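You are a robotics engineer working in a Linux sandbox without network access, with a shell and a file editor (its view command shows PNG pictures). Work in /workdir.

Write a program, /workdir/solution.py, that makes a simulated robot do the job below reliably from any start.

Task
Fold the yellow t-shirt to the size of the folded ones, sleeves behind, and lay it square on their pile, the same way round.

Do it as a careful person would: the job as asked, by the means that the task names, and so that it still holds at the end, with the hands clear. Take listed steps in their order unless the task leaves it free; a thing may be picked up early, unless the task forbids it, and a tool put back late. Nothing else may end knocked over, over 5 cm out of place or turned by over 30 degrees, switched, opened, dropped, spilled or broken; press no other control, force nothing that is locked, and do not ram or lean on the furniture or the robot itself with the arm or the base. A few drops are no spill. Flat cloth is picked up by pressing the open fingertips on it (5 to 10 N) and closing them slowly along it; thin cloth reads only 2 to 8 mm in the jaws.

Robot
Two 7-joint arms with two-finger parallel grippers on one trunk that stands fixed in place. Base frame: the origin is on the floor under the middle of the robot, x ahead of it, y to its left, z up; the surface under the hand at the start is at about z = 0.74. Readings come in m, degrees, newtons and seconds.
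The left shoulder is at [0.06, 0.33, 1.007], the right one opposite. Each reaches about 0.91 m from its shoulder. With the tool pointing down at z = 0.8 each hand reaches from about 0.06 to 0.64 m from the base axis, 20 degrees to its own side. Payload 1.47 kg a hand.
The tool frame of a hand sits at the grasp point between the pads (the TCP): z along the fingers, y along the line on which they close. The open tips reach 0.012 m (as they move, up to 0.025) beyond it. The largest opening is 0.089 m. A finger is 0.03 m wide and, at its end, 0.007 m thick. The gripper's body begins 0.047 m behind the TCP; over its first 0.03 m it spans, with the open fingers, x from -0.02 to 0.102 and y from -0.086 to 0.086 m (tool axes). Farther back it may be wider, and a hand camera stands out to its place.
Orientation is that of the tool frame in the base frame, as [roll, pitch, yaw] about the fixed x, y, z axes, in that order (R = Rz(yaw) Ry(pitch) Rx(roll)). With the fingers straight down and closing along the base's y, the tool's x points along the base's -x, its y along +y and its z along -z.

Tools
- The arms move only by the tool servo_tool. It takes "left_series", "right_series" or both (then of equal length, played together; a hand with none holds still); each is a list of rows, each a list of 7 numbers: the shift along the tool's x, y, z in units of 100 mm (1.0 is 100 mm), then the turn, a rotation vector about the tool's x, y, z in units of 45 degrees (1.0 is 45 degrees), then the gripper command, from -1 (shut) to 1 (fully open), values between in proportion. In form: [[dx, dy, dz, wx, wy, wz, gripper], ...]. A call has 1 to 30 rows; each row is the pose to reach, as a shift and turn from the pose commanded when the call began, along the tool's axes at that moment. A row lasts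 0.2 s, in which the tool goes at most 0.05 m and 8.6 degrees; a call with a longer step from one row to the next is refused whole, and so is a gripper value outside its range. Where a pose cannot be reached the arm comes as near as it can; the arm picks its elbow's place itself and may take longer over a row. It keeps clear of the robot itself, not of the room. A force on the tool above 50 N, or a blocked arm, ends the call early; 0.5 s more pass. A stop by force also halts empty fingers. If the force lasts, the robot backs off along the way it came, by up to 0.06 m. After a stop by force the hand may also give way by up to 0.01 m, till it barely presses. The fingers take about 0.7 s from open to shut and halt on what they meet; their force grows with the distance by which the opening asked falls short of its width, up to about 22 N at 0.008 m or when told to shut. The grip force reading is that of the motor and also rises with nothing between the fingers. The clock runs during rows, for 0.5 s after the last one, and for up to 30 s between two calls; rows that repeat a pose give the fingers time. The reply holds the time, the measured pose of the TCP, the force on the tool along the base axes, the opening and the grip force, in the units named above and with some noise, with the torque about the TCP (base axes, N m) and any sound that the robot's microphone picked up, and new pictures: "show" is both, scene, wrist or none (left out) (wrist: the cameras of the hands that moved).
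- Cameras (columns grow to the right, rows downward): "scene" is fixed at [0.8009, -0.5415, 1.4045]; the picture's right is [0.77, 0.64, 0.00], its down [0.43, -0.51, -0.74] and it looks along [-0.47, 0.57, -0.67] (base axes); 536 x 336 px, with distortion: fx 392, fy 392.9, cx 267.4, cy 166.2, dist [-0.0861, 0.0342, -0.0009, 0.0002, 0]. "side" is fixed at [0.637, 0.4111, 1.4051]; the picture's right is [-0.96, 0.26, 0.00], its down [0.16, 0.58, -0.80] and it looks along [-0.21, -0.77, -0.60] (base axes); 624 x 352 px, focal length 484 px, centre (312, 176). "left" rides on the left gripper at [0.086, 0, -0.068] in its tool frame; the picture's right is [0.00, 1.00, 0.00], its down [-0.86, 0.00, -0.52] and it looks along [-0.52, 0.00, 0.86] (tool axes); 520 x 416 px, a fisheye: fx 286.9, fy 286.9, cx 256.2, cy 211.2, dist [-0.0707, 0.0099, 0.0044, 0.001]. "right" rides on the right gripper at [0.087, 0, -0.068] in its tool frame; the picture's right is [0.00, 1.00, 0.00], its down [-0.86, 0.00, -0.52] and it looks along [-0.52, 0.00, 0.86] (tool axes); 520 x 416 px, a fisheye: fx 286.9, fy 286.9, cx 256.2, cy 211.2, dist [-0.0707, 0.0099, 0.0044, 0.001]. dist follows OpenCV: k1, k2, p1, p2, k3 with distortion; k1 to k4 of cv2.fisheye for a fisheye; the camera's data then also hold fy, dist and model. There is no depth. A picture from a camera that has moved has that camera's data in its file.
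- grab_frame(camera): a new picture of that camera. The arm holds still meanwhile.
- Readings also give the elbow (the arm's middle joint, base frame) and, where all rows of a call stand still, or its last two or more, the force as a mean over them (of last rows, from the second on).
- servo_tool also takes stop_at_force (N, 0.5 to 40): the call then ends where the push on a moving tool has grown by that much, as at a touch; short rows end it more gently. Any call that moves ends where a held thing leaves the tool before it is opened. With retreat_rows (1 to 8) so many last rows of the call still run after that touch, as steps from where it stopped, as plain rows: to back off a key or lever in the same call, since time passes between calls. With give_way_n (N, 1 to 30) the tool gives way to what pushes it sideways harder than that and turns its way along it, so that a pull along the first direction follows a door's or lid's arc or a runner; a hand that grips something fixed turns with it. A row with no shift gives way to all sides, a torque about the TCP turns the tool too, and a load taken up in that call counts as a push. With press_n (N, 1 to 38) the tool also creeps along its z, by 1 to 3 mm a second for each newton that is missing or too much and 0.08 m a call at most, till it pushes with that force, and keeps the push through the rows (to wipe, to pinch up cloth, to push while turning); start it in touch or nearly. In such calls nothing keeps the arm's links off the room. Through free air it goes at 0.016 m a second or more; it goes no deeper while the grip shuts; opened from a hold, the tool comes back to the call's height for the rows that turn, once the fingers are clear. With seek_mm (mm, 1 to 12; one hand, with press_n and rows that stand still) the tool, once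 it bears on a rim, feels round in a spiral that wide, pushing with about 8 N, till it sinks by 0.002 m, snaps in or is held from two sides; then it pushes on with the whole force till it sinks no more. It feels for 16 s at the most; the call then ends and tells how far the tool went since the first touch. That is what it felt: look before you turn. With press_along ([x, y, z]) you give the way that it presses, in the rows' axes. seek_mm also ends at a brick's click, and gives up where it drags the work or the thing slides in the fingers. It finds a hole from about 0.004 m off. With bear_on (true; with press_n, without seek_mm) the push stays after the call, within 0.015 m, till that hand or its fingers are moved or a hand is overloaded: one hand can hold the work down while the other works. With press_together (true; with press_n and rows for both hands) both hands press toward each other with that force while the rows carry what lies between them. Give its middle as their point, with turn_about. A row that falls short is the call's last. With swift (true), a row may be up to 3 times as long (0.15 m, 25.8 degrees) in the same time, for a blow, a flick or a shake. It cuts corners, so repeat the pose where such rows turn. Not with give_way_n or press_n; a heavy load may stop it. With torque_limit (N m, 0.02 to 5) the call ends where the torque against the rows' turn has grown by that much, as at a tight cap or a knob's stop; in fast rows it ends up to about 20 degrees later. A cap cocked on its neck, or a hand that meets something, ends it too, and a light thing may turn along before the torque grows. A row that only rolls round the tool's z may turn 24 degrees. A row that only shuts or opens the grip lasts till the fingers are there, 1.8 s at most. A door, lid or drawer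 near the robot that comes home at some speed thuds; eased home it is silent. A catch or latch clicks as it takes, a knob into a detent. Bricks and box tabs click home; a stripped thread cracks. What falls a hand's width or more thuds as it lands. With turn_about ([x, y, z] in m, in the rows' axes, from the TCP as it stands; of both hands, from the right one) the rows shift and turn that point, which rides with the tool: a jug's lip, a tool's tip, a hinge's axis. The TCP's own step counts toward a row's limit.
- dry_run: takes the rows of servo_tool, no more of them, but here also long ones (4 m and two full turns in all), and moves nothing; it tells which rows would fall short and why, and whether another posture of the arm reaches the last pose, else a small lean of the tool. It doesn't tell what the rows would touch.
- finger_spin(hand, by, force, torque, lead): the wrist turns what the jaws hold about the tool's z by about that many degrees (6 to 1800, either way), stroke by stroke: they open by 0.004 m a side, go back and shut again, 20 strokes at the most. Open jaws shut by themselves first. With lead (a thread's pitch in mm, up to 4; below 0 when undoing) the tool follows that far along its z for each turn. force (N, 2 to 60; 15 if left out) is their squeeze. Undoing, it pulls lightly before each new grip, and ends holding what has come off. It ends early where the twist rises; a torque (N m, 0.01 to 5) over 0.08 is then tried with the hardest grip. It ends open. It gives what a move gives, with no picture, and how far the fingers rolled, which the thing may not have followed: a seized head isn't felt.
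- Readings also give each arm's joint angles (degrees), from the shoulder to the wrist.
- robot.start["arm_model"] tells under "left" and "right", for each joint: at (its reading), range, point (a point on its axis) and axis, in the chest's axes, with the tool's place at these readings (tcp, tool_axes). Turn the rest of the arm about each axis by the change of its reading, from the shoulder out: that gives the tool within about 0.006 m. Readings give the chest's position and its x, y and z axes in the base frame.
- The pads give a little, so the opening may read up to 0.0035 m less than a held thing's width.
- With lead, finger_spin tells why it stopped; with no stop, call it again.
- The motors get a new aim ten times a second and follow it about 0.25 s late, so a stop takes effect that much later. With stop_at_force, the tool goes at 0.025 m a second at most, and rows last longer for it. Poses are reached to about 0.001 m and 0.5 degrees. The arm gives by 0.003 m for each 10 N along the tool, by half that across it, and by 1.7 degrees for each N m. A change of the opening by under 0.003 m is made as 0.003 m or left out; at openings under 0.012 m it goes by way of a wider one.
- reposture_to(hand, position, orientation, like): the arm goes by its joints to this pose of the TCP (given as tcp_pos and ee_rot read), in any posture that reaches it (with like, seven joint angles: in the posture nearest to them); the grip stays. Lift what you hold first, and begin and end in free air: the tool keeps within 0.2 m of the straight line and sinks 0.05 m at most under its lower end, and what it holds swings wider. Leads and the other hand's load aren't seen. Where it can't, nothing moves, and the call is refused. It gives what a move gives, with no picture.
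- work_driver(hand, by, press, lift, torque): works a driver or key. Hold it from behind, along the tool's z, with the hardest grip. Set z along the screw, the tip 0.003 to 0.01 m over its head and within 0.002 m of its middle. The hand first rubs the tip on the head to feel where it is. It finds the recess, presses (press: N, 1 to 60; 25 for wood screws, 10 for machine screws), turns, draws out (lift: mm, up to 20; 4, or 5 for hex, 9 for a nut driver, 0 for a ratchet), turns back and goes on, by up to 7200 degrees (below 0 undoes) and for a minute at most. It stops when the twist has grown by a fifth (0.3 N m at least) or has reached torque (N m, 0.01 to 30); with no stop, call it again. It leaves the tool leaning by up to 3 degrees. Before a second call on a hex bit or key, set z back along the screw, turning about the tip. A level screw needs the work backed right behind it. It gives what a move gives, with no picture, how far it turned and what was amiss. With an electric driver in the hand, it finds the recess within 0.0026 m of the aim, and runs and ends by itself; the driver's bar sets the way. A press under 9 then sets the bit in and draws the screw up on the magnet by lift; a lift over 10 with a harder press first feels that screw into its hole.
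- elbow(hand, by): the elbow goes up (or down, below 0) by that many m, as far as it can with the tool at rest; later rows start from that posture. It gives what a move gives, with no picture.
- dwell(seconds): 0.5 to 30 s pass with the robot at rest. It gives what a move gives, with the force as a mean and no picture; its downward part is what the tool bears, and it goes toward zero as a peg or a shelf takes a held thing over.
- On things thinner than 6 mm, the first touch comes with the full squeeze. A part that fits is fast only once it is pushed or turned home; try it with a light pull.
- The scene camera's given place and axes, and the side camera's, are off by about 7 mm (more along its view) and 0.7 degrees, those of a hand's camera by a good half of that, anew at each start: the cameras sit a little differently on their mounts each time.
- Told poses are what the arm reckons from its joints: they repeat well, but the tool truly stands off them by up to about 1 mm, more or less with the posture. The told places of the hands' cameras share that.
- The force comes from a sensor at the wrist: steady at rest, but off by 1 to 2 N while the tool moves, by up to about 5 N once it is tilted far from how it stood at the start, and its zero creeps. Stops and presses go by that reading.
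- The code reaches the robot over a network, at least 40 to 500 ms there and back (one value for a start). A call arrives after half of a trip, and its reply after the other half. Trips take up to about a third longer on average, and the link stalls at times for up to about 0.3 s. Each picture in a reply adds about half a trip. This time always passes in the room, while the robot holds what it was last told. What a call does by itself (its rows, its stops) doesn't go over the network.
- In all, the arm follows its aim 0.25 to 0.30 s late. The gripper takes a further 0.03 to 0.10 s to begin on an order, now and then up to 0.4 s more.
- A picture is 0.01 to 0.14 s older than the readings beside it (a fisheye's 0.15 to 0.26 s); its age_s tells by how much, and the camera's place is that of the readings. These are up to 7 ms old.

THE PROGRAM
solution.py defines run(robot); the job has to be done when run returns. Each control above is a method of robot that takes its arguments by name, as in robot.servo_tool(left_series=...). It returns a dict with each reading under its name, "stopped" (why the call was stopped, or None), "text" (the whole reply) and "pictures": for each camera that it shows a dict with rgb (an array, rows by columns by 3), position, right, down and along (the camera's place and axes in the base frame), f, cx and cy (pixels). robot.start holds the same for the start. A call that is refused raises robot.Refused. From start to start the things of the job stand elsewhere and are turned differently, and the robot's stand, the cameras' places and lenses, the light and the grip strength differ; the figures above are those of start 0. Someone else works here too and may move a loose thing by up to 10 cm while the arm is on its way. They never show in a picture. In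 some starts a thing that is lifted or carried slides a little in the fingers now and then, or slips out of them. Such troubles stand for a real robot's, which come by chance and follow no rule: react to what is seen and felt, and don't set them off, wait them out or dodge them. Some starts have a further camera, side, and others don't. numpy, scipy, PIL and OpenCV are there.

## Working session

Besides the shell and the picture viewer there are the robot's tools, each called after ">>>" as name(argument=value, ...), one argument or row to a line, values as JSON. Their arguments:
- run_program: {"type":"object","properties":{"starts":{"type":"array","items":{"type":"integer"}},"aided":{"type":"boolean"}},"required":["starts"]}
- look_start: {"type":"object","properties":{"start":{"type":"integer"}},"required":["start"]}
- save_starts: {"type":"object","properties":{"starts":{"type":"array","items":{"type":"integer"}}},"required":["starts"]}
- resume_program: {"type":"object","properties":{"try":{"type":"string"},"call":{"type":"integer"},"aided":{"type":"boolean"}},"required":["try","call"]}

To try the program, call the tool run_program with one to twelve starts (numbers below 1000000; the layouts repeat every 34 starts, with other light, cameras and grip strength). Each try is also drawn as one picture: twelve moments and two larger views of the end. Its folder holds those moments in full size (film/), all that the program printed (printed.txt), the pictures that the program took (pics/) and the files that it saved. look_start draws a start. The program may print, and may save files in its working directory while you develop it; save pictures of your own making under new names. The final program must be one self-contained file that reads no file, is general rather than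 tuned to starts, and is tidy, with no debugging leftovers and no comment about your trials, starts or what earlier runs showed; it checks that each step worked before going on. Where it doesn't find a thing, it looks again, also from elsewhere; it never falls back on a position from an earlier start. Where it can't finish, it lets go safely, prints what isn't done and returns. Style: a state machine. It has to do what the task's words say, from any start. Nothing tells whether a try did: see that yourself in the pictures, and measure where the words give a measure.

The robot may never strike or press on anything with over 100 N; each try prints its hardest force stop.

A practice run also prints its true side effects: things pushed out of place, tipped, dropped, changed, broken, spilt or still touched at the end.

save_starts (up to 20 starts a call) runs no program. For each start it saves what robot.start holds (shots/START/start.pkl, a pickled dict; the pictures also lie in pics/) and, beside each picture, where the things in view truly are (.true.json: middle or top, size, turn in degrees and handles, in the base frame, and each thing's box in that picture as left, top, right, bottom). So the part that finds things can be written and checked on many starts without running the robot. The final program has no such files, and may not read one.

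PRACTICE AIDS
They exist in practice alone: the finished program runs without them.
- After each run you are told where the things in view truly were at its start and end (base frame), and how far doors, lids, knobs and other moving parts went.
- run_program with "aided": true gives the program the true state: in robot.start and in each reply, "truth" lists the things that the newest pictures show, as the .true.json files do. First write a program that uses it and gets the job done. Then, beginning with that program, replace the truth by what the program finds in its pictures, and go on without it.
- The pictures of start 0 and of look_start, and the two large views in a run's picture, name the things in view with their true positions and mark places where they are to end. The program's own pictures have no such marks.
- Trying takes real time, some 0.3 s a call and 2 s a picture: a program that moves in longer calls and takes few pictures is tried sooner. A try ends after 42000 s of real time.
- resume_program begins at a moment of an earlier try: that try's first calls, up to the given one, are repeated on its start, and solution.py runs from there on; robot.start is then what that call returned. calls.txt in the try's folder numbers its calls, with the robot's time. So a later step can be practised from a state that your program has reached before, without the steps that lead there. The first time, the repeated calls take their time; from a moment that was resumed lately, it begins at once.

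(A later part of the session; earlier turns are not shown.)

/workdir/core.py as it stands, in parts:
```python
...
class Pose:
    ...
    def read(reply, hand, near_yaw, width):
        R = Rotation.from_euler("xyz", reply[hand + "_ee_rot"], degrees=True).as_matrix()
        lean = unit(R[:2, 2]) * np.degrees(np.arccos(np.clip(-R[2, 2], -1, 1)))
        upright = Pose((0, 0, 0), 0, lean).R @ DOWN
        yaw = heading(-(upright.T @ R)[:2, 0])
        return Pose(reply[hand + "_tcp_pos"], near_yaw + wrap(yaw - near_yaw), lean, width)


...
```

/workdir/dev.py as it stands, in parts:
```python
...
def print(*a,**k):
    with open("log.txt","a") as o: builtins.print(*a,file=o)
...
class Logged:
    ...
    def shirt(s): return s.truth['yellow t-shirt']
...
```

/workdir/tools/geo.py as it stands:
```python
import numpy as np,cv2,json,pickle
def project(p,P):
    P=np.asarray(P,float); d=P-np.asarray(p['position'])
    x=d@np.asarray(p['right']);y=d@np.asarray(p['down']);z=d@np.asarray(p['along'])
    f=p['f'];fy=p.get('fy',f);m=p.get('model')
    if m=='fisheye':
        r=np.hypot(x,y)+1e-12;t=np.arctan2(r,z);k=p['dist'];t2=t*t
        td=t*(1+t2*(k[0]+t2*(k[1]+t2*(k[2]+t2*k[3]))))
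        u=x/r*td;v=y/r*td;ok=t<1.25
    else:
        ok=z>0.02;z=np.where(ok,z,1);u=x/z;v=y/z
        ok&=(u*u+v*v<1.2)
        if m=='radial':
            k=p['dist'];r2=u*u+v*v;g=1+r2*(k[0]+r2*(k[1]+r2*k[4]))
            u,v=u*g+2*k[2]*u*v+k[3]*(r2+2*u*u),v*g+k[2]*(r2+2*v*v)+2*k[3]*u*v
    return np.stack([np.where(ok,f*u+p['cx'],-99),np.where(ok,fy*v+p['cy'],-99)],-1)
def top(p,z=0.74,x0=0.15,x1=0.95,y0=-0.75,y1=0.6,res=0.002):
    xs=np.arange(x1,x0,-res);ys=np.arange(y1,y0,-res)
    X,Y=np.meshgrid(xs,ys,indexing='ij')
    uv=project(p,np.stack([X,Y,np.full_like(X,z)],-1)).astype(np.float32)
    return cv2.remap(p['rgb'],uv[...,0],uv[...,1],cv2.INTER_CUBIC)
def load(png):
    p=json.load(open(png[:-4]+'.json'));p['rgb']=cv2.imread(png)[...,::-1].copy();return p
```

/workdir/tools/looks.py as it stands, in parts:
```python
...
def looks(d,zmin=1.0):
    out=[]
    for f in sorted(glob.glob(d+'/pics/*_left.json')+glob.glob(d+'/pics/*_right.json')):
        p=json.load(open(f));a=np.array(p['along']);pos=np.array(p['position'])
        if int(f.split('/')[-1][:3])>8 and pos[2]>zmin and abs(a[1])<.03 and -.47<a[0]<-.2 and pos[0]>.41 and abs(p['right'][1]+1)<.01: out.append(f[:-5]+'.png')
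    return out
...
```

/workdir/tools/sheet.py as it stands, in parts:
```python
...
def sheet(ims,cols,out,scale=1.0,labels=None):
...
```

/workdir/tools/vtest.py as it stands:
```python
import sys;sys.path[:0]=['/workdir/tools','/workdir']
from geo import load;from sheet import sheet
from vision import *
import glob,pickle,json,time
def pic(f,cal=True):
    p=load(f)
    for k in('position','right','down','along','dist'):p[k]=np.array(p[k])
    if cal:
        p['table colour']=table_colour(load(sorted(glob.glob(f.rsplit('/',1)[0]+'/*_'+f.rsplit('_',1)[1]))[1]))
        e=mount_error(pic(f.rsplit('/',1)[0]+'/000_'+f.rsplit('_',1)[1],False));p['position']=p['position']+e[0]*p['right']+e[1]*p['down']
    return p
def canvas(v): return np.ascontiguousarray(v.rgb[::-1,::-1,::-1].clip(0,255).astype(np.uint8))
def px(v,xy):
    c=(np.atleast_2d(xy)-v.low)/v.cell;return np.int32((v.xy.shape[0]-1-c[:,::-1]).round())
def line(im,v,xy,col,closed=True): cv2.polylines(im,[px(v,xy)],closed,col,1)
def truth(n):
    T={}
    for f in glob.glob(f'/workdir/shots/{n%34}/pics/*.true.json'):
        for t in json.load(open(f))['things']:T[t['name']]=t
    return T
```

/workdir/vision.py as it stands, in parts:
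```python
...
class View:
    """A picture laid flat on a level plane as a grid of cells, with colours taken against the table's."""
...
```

```bash
cd /workdir && cat tools/zoom.py tools/looks.py tools/tops.py tools/sheet.py; ls runs/010_start14/pics | tail -30; ls runs/010_start14/film
```

```text
"zoom.py out cols half res z RUN.START/pic ... : rectified views centred on the yellow shirt"
import sys;sys.path[:0]=['/workdir/tools']
from vtest import *
from geo import top
out,cols,half,res,z=sys.argv[1],int(sys.argv[2]),*map(float,sys.argv[3:6]);ims=[];lab=[]
for a in sys.argv[6:]:
    r,k=a.split('/');f=sorted(glob.glob(f'/workdir/runs/{r.replace(".","_start")}/pics/{k}*.png'))
    f=[x for x in f if 'left' in x or 'right' in x]
    best=None
    for x in f:
        p=pic(x);c=View(p,z,p['position'][:2]).shirt()
        if c and (best is None or np.linalg.norm(c.centre-p['position'][:2])<best[0]): best=(np.linalg.norm(c.centre-p['position'][:2]),p,c)
    _,p,c=best;m=(c.cells.min(0)+c.cells.max(0))/2
    im=top(p,z,m[0]-half,m[0]+half,m[1]-half,m[1]+half,res)[...,::-1]
    ims.append(np.uint8(np.clip(im*(175/np.median(View(p,z,m).read(View(p,z,m).rgb[...,0],c.cells))),0,255)));lab.append(a)
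sheet(ims,cols,out,1.0,lab)
"looks.py run_dir... : prints the pictures taken from over the shirt (camera looking along -x slightly, high)"
import sys,glob,json,numpy as np
def looks(d,zmin=1.0):
    out=[]
    for f in sorted(glob.glob(d+'/pics/*_left.json')+glob.glob(d+'/pics/*_right.json')):
        p=json.load(open(f));a=np.array(p['along']);pos=np.array(p['position'])
        if int(f.split('/')[-1][:3])>8 and pos[2]>zmin and abs(a[1])<.03 and -.47<a[0]<-.2 and pos[0]>.41 and abs(p['right'][1]+1)<.01: out.append(f[:-5]+'.png')
    return out
if __name__=='__main__':
    for d in sys.argv[1:]: print(*looks(d))
"usage: tops.py out cols z x0 x1 y0 y1 res files... ; rectified contact sheet (y0,y1 relative to the camera's y if prefixed with r)"
import sys;sys.path.insert(0,'/workdir/tools')
from geo import *;from sheet import sheet
out,cols,z,x0,x1,y0,y1,res=sys.argv[1:9];ims=[];lab=[]
for f in sys.argv[9:]:
    p=load(f);oy=p['position'][1] if y0[0]=='r' else 0;ox=p['position'][0] if x0[0]=='r' else 0
    ims.append(top(p,float(z),ox+float(x0.lstrip('r')),ox+float(x1),oy+float(y0.lstrip('r')),oy+float(y1),float(res))[...,::-1].copy());lab.append(f.split('runs/')[-1].replace('_start','.').replace('/pics','')[:-4])
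sheet(ims,int(cols),out,1.0,lab)
import sys,cv2,numpy as np
def sheet(ims,cols,out,scale=1.0,labels=None):
    ims=[cv2.imread(i) if isinstance(i,str) else i for i in ims]
    ims=[i if i is not None else np.zeros((10,10,3),np.uint8) for i in ims]
    ims=[cv2.resize(i,None,fx=scale,fy=scale,interpolation=cv2.INTER_AREA if scale<1 else cv2.INTER_CUBIC) for i in ims]
    h=max(i.shape[0] for i in ims);w=max(i.shape[1] for i in ims)
    rows=(len(ims)+cols-1)//cols
    S=np.zeros((rows*h,cols*w,3),np.uint8)
    for k,i in enumerate(ims):
        if i.ndim==2:i=cv2.cvtColor(i,cv2.COLOR_GRAY2BGR)
        S[k//cols*h:k//cols*h+i.shape[0],k%cols*w:k%cols*w+i.shape[1]]=i
        if labels: cv2.putText(S,str(labels[k]),(k%cols*w+3,k//cols*h+16),0,0.5,(255,255,0),1,cv2.LINE_AA)
    cv2.imwrite(out,S)
if __name__=='__main__':
    sheet(sys.argv[4:],int(sys.argv[2]),sys.argv[1],float(sys.argv[3]),[f.split('/')[-1][:-4] for f in sys.argv[4:]])
094_right.json
094_right.png
096_left.json
096_left.png
096_right.json
096_right.png
097_left.json
097_left.png
097_right.json
097_right.png
098_left.json
098_left.png
098_right.json
098_right.png
098_scene.json
098_scene.png
099_left.json
099_left.png
099_right.json
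099_right.png
099_scene.json
099_scene.png
101_left.json
101_left.png
101_right.json
101_right.png
104_left.json
104_left.png
104_scene.json
104_scene.png
00_0s.png
01_21s.png
02_42s.png
03_61s.png
04_77s.png
05_96s.png
06_106s.png
07_127s.png
08_153s.png
09_183s.png
10_199s.png
11_213s.png
```

View /workdir/runs/010_start23/film.png

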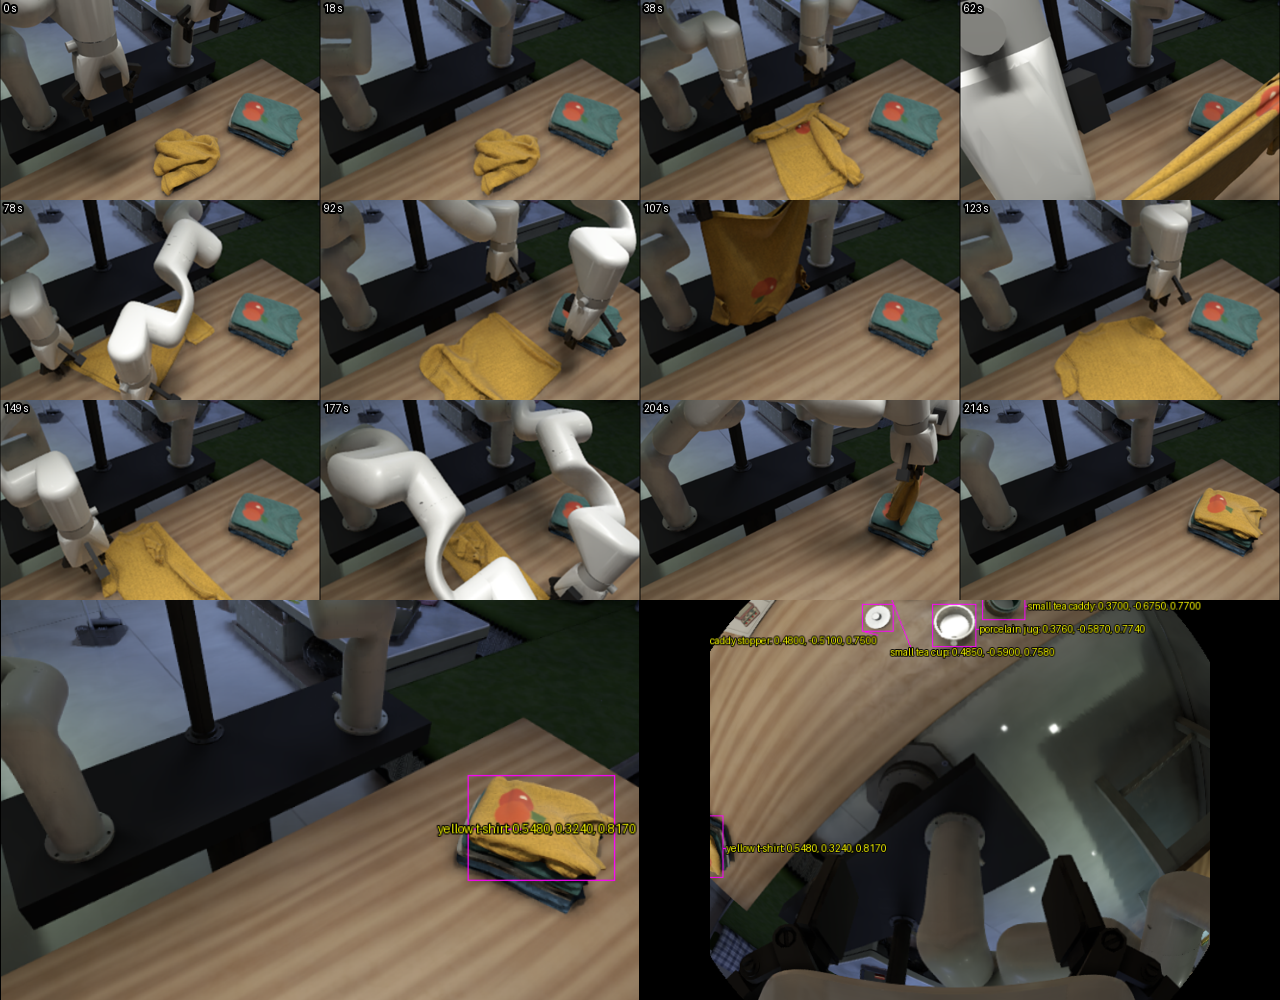

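```bash
cd /workdir && for n in 14 17 18 23 30 32; do echo $n $(python tools/looks.py runs/010_start$n | tr ' ' '\n' | sed 's/.*pics.//' | tr '\n' ' '); ls runs/010_start$n/pics/*.png | tail -7 | sed 's/.*pics.//' | tr '\n' ' '; echo; done; python - <<E
import json
print(json.load(open('runs/010_start14/pics/101_left.json')))
E
```

```text
14 009_right.png 022_left.png 037_right.png 051_right.png 052_right.png 061_right.png 070_right.png 080_right.png 090_left.png 091_left.png 092_right.png 101_left.png
099_left.png 099_right.png 099_scene.png 101_left.png 101_right.png 104_left.png 104_scene.png 
17 009_left.png 021_left.png 035_right.png 049_right.png 064_right.png 079_left.png 081_left.png 092_right.png 105_left.png 106_left.png 114_right.png 128_right.png 137_right.png 145_right.png 153_left.png 155_left.png 156_right.png 165_left.png
163_left.png 163_right.png 163_scene.png 165_left.png 165_right.png 166_left.png 166_scene.png 
18 009_left.png 021_left.png 034_right.png 048_left.png 050_left.png 059_left.png 068_right.png 077_right.png 087_left.png 089_left.png 090_left.png 101_left.png
099_left.png 099_right.png 099_scene.png 101_left.png 101_right.png 102_left.png 102_scene.png 
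23 009_left.png 022_right.png 035_right.png 036_right.png 050_right.png 063_right.png 064_right.png 073_right.png 081_right.png 090_right.png 098_right.png 108_left.png 109_left.png 110_right.png 119_left.png
117_left.png 117_right.png 117_scene.png 119_left.png 119_right.png 120_left.png 120_scene.png 
30 010_right.png 023_right.png 036_right.png 049_right.png 050_right.png 062_right.png 063_right.png 064_right.png 073_right.png 082_right.png 091_right.png 100_left.png 101_left.png 102_right.png 111_left.png
108_right.png 108_scene.png 109_left.png 109_right.png 109_scene.png 111_left.png 111_right.png 
32 009_left.png 021_left.png 034_right.png 047_left.png 048_left.png 057_left.png 066_left.png 077_left.png 087_left.png 091_left.png 092_left.png 102_left.png
100_left.png 100_right.png 100_scene.png 102_left.png 102_right.png 105_left.png 105_scene.png 
{'position': [0.4198, 0.323, 1.1476], 'right': [-0.0015, -1.0, -0.003], 'down': [-0.935, 0.0003, 0.3546], 'along': [-0.3546, 0.0033, -0.935], 'f': 286.9, 'cx': 256.2, 'cy': 211.2, 'fy': 286.9, 'dist': [-0.0707, 0.0099, 0.0044, 0.001], 'model': 'fisheye', 'age_s': 0.206}
```

```bash
cd /workdir && python tools/zoom.py v/a.png 3 0.16 0.0008 0.82 010.14/101_left 010.17/165_left 010.18/101_left 010.23/119_left 010.30/111_left 010.32/102_left && python tools/zoom.py v/b.png 3 0.16 0.0008 0.755 010.14/092 010.17/156 010.18/090 010.23/110 010.30/102 010.32/092
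```

```text
(no output)
```

View /workdir/v/a.png

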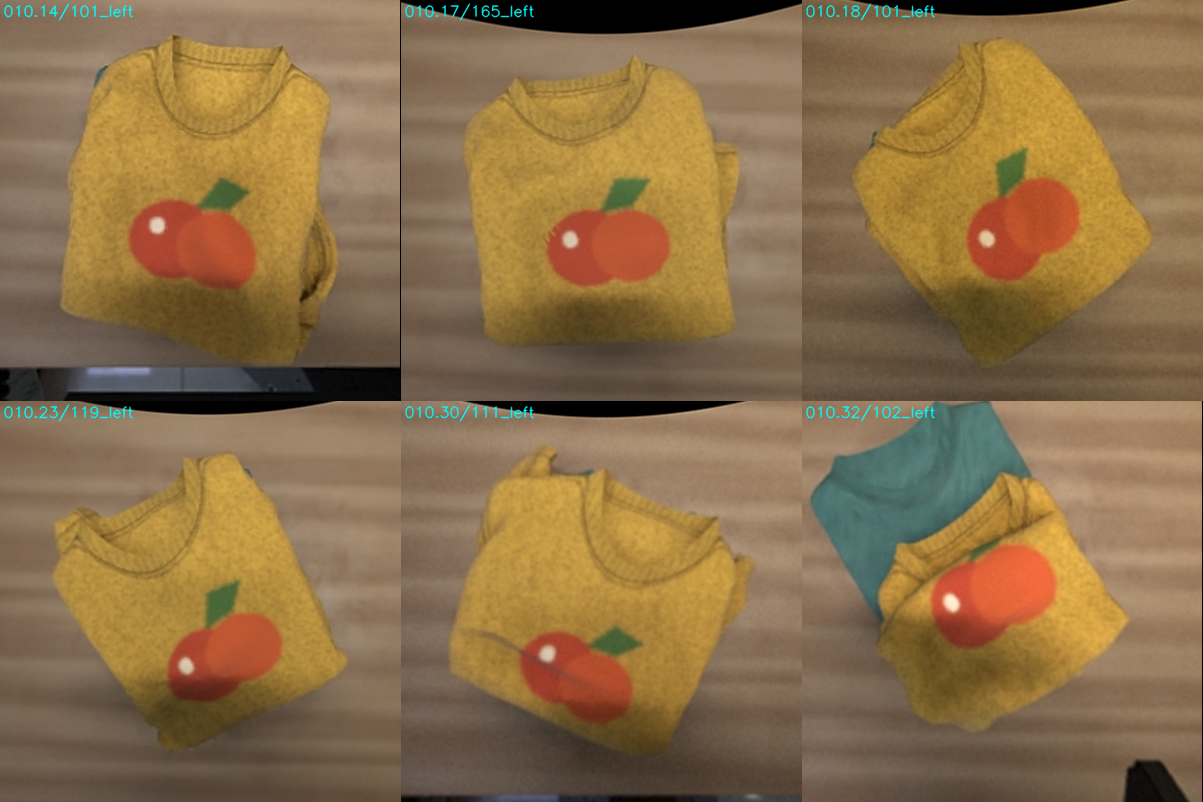

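View /workdir/v/b.png

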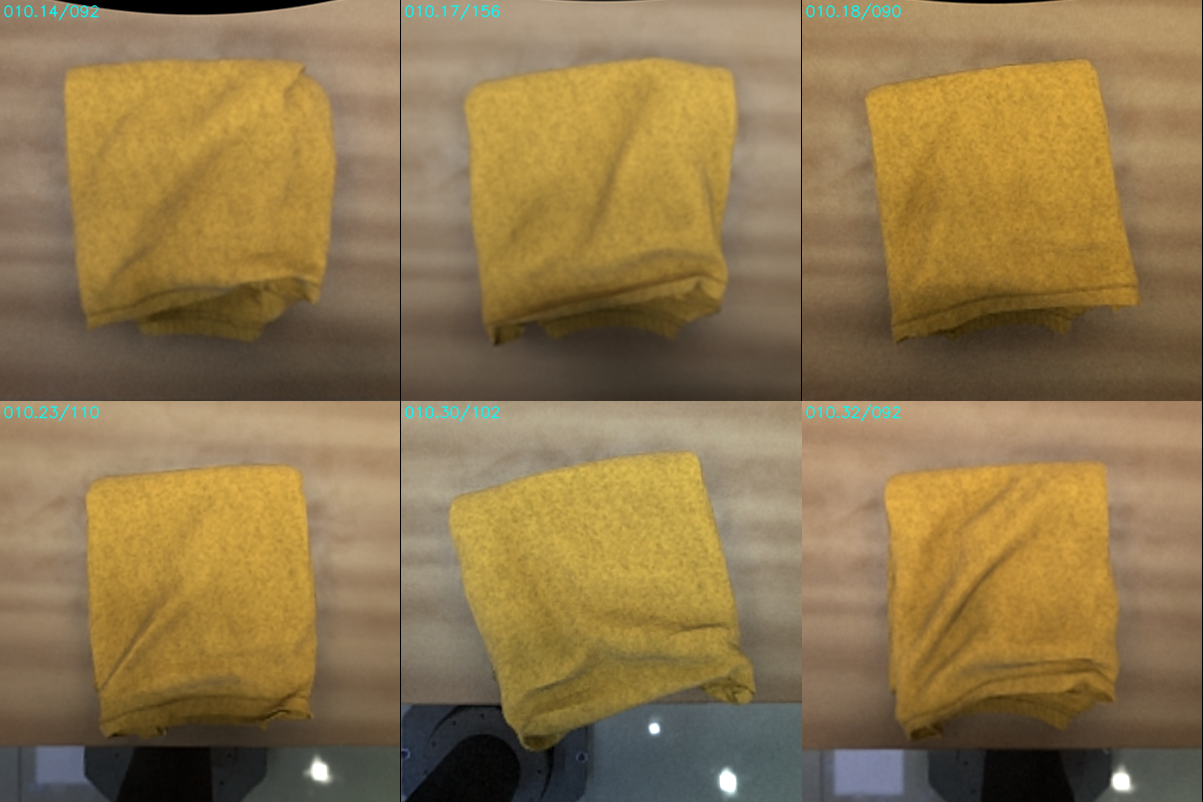

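```bash
cd /workdir && cat > tools/seq.py <<'E'
"seq.py out cols half res RUN start[:from:to] ... : the overhead looks that found the shirt, in order"
import sys;sys.path[:0]=['/workdir/tools']
from vtest import *
from geo import top
from looks import looks
out,cols,half,res,run=sys.argv[1],int(sys.argv[2]),float(sys.argv[3]),float(sys.argv[4]),sys.argv[5];ims=[];lab=[]
for a in sys.argv[6:]:
    n,*rg=a.split(':');rg=[int(x) if x else None for x in rg] or [None,None]
    found=[]
    for x in looks(f'/workdir/runs/{run}_start{n}'):
        p=pic(x);c=View(p,.744,p['position'][:2]-[.03,0]).shirt()
        if not c or c.cut_off or np.linalg.norm(c.centre-p['position'][:2])>.2: continue
        if found and abs(found[-1][2].area-c.area)<.0012 and np.linalg.norm(found[-1][2].centre-c.centre)<.004: continue
        found.append((x,p,c))
    for x,p,c in found[rg[0]:rg[1]]:
        m=(c.cells.min(0)+c.cells.max(0))/2
        im=top(p,.744,m[0]-half,m[0]+half,m[1]-half,m[1]+half,res)[...,::-1]
        ims.append(np.uint8(np.clip(im*(175/np.median(c.view.read(c.view.rgb[...,0],c.cells))),0,255)));lab.append(f'{n}/{x.split("/")[-1][:5]} {m[0]:.2f},{m[1]:.2f}')
sheet(ims,cols,out,1.0,lab)
E
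python tools/seq.py v/a.png 4 0.27 0.0017 010 0:1:2 1:1:2 6:1:2 14:1:2 17:1:2 18:1:2 23:1:2 26:1:2 27:1:2 30:1:2 32:1:2 33:1:2; python tools/seq.py v/b.png 4 0.27 0.0017 010 0:2:3 1:2:3 6:2:3 14:2:3 17:2:3 18:2:3 23:2:3 26:2:3 27:2:3 30:2:3 32:2:3 33:2:3
```

```text
(no output)
```

View /workdir/v/a.png

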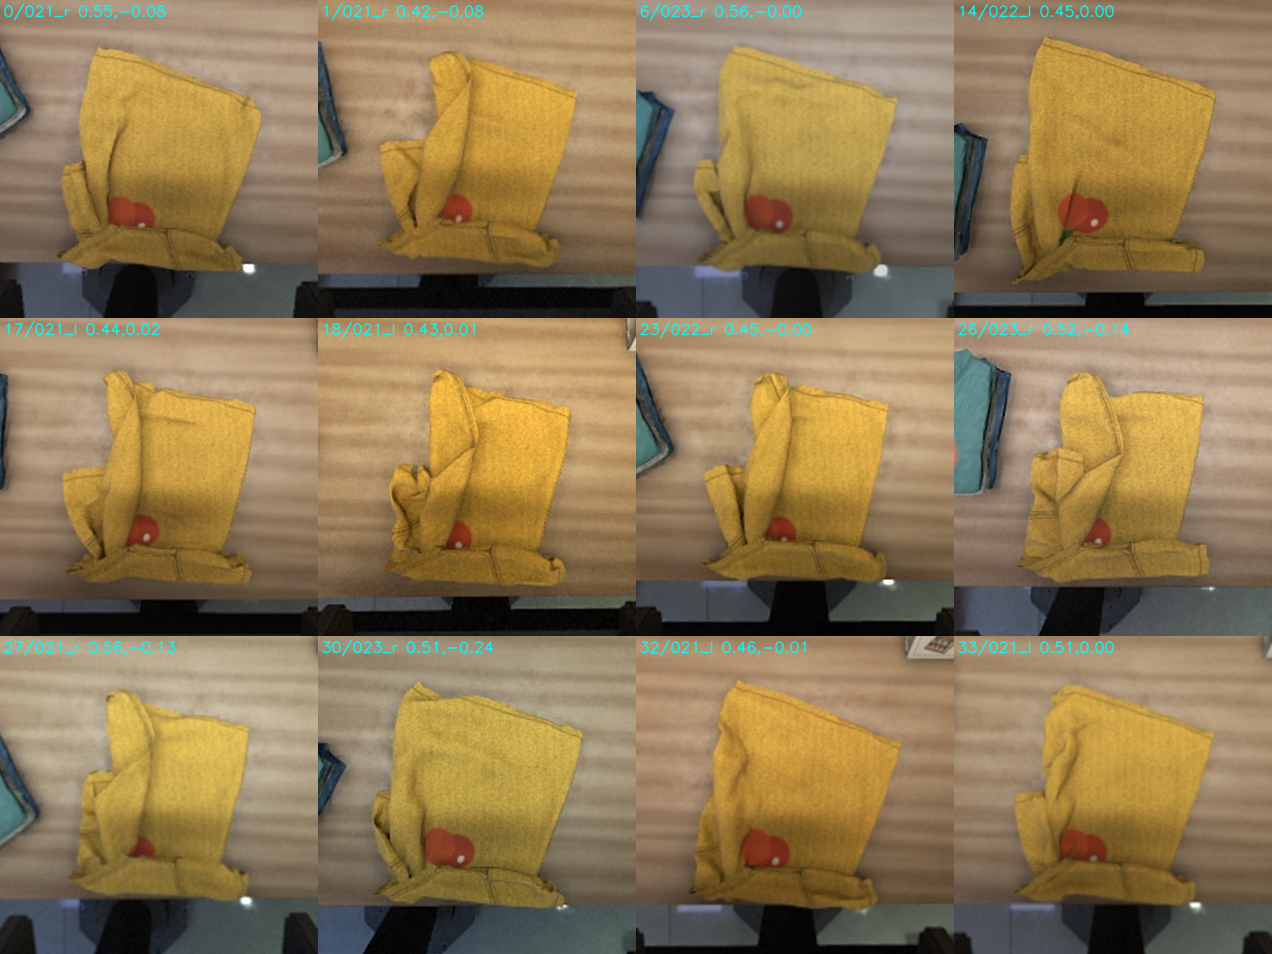

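View /workdir/v/b.png

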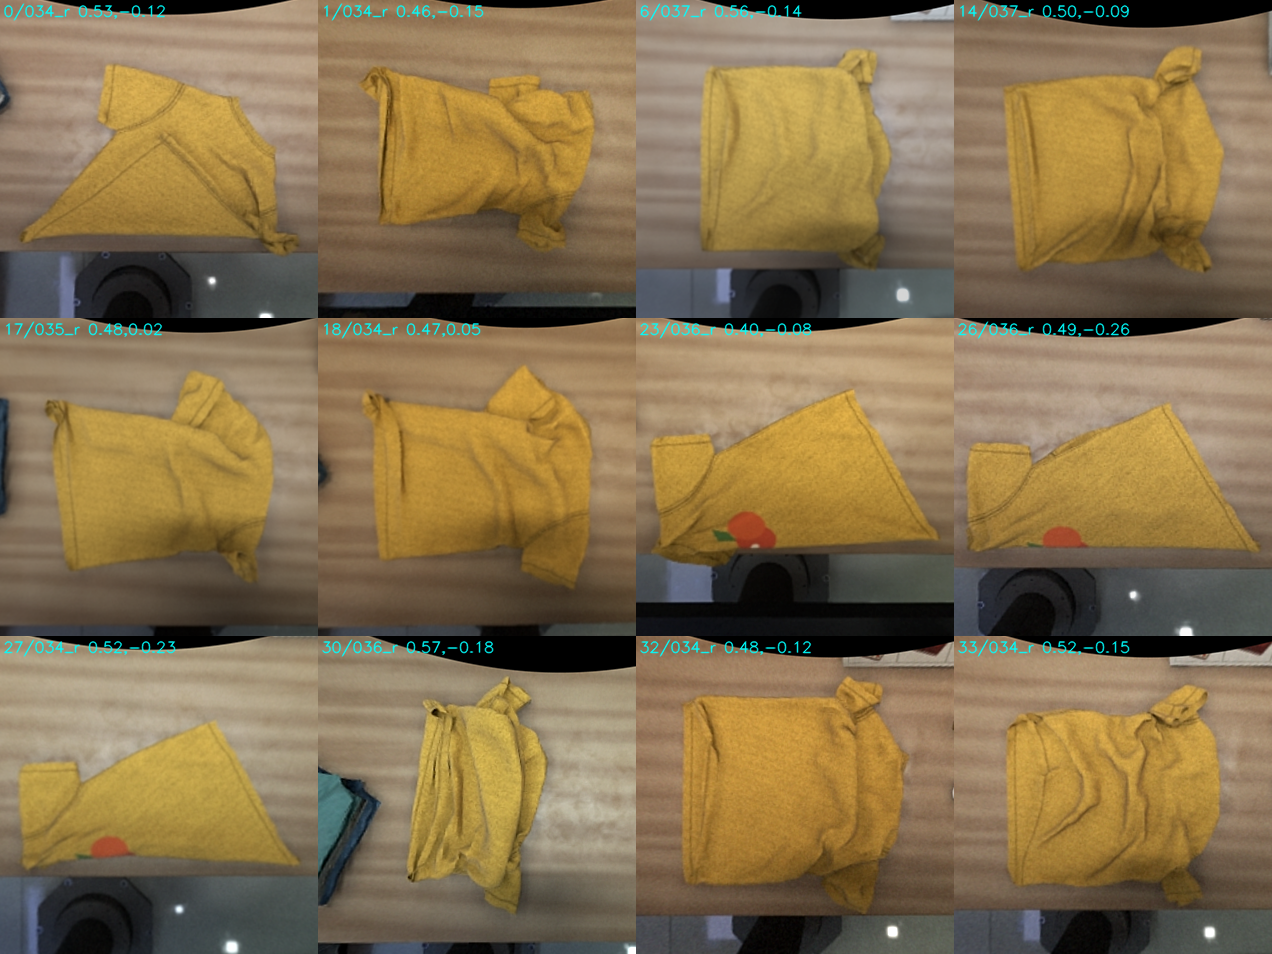

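```bash
cd /workdir && python tools/seq.py v/a.png 4 0.25 0.0016 010 14:-5:-1 18:-5:-1 23:-6:-2; python tools/seq.py v/b.png 4 0.25 0.0016 010 30:-6:-2 32:-6:-2 6:3:7; grep -E "^(flap|pinch|fold)" runs/010_start14/log.txt runs/010_start18/log.txt | cut -d: -f2- | cut -c1-150
```

```text
pinch {'left': ([0.457, 0.093], 17, 287, 0, 0), 'right': ([0.523, -0.122], -149, -239, 0, 0)}
pinch {'left': ([0.633, 0.12], 162, 252, 0, 4), 'right': ([0.543, -0.154], 162, -108, 0, 4)}
pinch {'left': ([0.325, 0.051], -84, 186, 0, 4), 'right': ([0.617, 0.072], -84, -174, 0, 4)}
flap -1 0.304 0.198
fold 22
pinch {'left': ([0.408, 0.106], -90, 180, 0, 3)}
flap 1 0.306 0.198
fold 22
pinch {'right': ([0.408, -0.232], 90, -180, 0, 3)}
flap 1 0.057 0.146
fold 22
pinch {'right': ([0.657, -0.182], 90, -180, 0, 3)}
fold 22
pinch {'left': ([0.688, 0.021], -180, 270, 16, 4), 'right': ([0.665, -0.123], -180, -270, 10, 4)}
pinch {'left': ([0.471, 0.022], -180, 270, 10, 6), 'right': ([0.474, -0.14], -180, -270, 10, 6)}
pinch {'left': ([0.481, 0.192], 35, 305, 0, 0), 'right': ([0.624, 0.024], -127, -217, 0, 0)}
pinch {'left': ([0.586, 0.075], 163, 253, 0, 4), 'right': ([0.522, -0.134], 163, -107, 0, 4)}
pinch {'left': ([0.348, 0.187], -85, 185, 0, 4), 'right': ([0.609, 0.214], -85, -175, -28, 4)}
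flap -1 0.306 0.205
fold 22
pinch {'left': ([0.398, 0.185], -85, 185, 0, 3)}
flap -1 0.041 0.151
fold 22
pinch {'left': ([0.666, 0.151], -85, 185, 0, 3)}
flap 1 0.32 0.243
fold 22
pinch {'right': ([0.417, -0.217], 95, -175, 0, 3)}
fold 22
pinch {'left': ([0.686, 0.102], -175, 275, 10, 4), 'right': ([0.69, -0.053], -175, -265, 14, 4)}
pinch {'left': ([0.462, 0.082], -175, 275, 10, 6), 'right': ([0.48, -0.062], -175, -265, 10, 6)}
```

View /workdir/v/a.png

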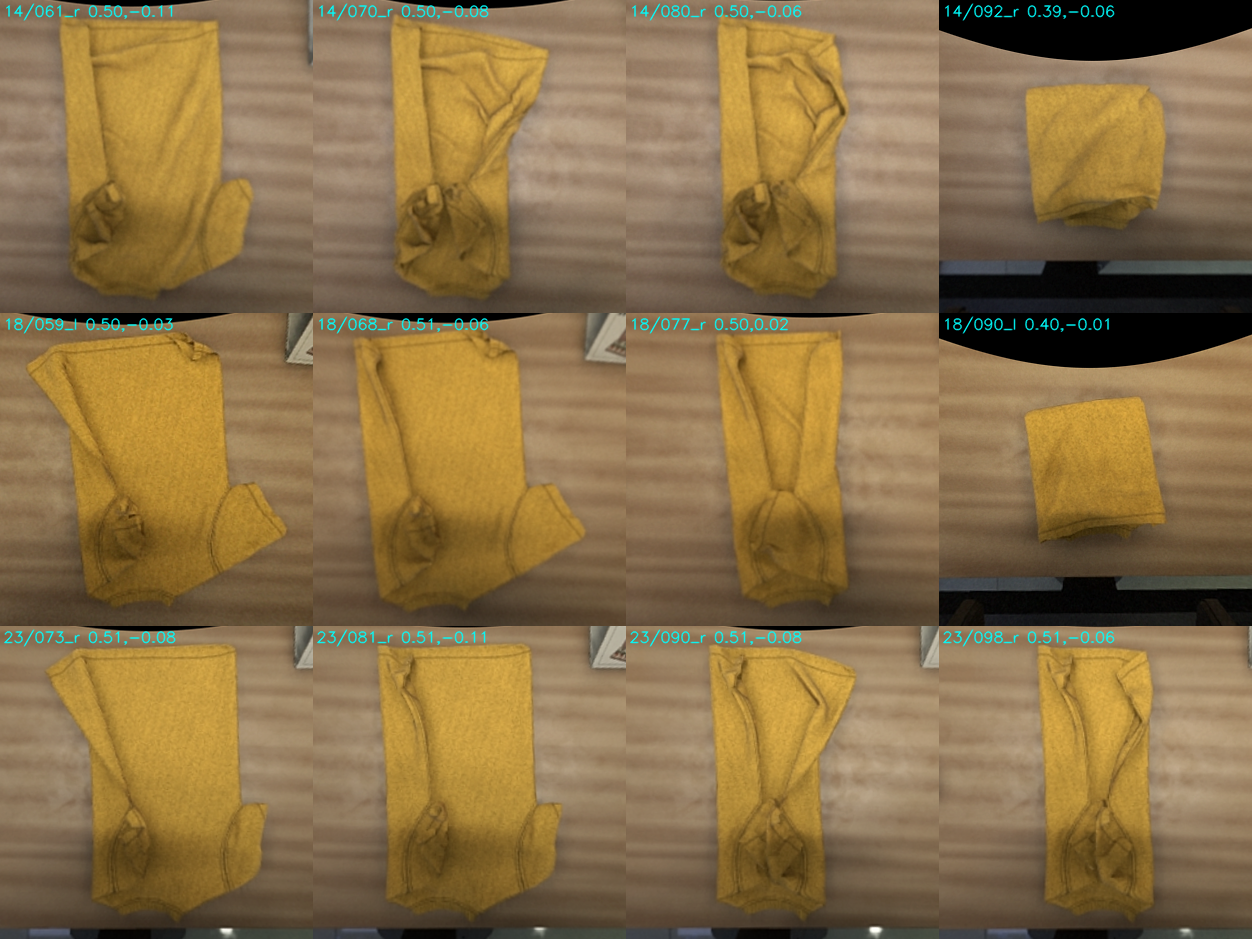

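View /workdir/v/b.png

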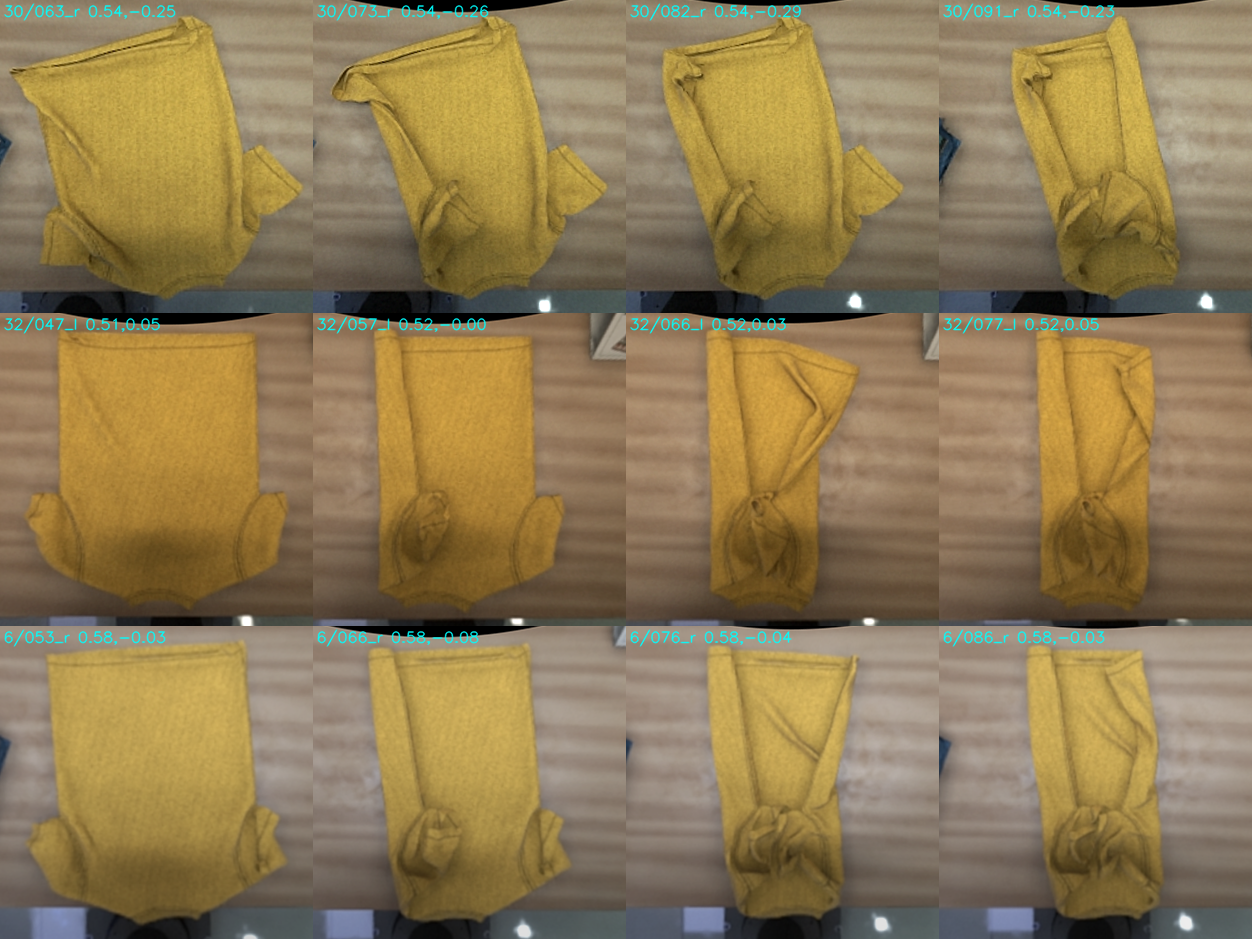

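```bash
cd /workdir && cat > tools/crop.py <<'E'
"crop.py out cols size zoom files... : crops round the yellow in fixed-camera pictures"
import sys;sys.path[:0]=['/workdir/tools']
import cv2,numpy as np
from sheet import sheet
out,cols,size,zoom=sys.argv[1],int(sys.argv[2]),int(sys.argv[3]),float(sys.argv[4]);ims=[];lab=[]
for f in sys.argv[5:]:
    im=cv2.imread(f);b,g,r=np.moveaxis(cv2.GaussianBlur(im,(0,0),1.5).astype(float)+3,2,0)
    m=((b/g<.45)&(r/g<1.7)&(r>g)&(g>25)).astype(np.uint8);n,l,s,c=cv2.connectedComponentsWithStats(m)
    c=c[1+np.argmax(s[1:,4])] if n>1 else np.array(im.shape[1::-1])/2
    x=int(np.clip(c[0]-size/2,0,im.shape[1]-size));y=int(np.clip(c[1]-size/2,0,im.shape[0]-size))
    im=im[y:y+size,x:x+size];ims.append(np.uint8(255*np.clip(im/np.percentile(im,97),0,1)**.8));lab.append(f.split('runs/')[-1].replace('_start','.').replace('/pics','')[:-4])
sheet(ims,cols,out,zoom,lab)
E
for n in 14 17 18 23 30 32; do ls runs/010_start$n/pics/*scene.png | tail -3 ; done | tr '\n' ' '; ls runs/010_start*/pics/*side.png | wc -l; python tools/crop.py v/a.png 6 140 1.8 $(for k in 3 2 1; do for n in 14 17 18 23 30 32; do ls runs/010_start$n/pics/*scene.png | tail -$k | head -1; done; done); tail -14 runs/010_start14/log.txt | cut -c1-200
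```

```text
runs/010_start14/pics/098_scene.png runs/010_start14/pics/099_scene.png runs/010_start14/pics/104_scene.png runs/010_start17/pics/162_scene.png runs/010_start17/pics/163_scene.png runs/010_start17/pics/166_scene.png runs/010_start18/pics/098_scene.png runs/010_start18/pics/099_scene.png runs/010_start18/pics/102_scene.png runs/010_start23/pics/116_scene.png runs/010_start23/pics/117_scene.png runs/010_start23/pics/120_scene.png runs/010_start30/pics/058_scene.png runs/010_start30/pics/108_scene.png runs/010_start30/pics/109_scene.png runs/010_start32/pics/099_scene.png runs/010_start32/pics/100_scene.png runs/010_start32/pics/105_scene.png 12
packet [0.226 0.216] [ 0.208 -0.106] [0.434 0.11 ]
carry 0.14 0.03 25 [ 8. 18.] [26.  7.]
pinch {'left': ([0.471, 0.022], -180, 270, 10, 6), 'right': ([0.474, -0.14], -180, -270, 10, 6)}
#73 [182.8|3535] l(0.500,0.027,0.868) w48.3 F(0.1,-0.1,0.1) j(38,-8,110) r(0.499,-0.142,0.868) w47.9 F(-0.1,-0.3,-0.4) j(71,-56,86)
#74 [184.7|3568] l(0.498,0.026,0.769) w48.6 F(-0.2,-0.2,2.4) j(36,-5,104) r(0.501,-0.143,0.769) w48.3 F(-0.4,-0.4,2.6) j(63,-46,75)
#75 [187.8|3703] l(0.477,0.026,0.771) w6.8 F(2.7,-0.1,8.3) j(38,-5,105) r(0.482,-0.143,0.772) w8.0 F(2.6,0.2,10.0) j(66,-47,75)
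#76 [193.7|3905] l(0.395,0.408,1.054) w4.9 F(0.0,-0.3,-0.2) j(29,-37,81) r(0.380,0.240,1.054) w6.1 F(0.0,-0.2,-0.8) j(80,-34,146)
#77 [198.5|4081] l(0.321,0.417,0.842) w4.9 F(1.3,-0.5,1.8) j(6,-51,63) r(0.302,0.247,0.842) w5.3 F(0.8,0.1,0.7) j(117,-51,163)
#78 [201.6|4179] l(0.277,0.421,0.950) w39.5 F(0.0,-0.1,-0.2) j(-3,-36,67) r(0.257,0.252,0.951) w40.3 F(0.0,-0.5,-0.5) j(130,-64,165)
STATE check
#79 [204.7|4190] l(0.347,0.322,1.065) w88.9 F(0.2,0.0,-0.1) j(37,-22,24) r(0.271,-0.500,1.128) w88.9 F(-0.2,-0.4,-0.2) j(116,-165,-13)
#80 [209.9|4203] l(0.347,0.322,1.064) w88.9 F(0.1,-0.1,-0.1) j(37,-22,24) r(0.270,-0.500,1.129) w88.9 F(-0.1,-0.5,-0.4) j(-38,-1,0)
result [-0.027 -0.031] [0.008 0.007] (4.1, array([0.26, 0.22]))
#81 [212.2|4212] l(0.271,0.500,1.129) w88.9 F(-0.1,0.0,0.0) j(20,-31,32)
```

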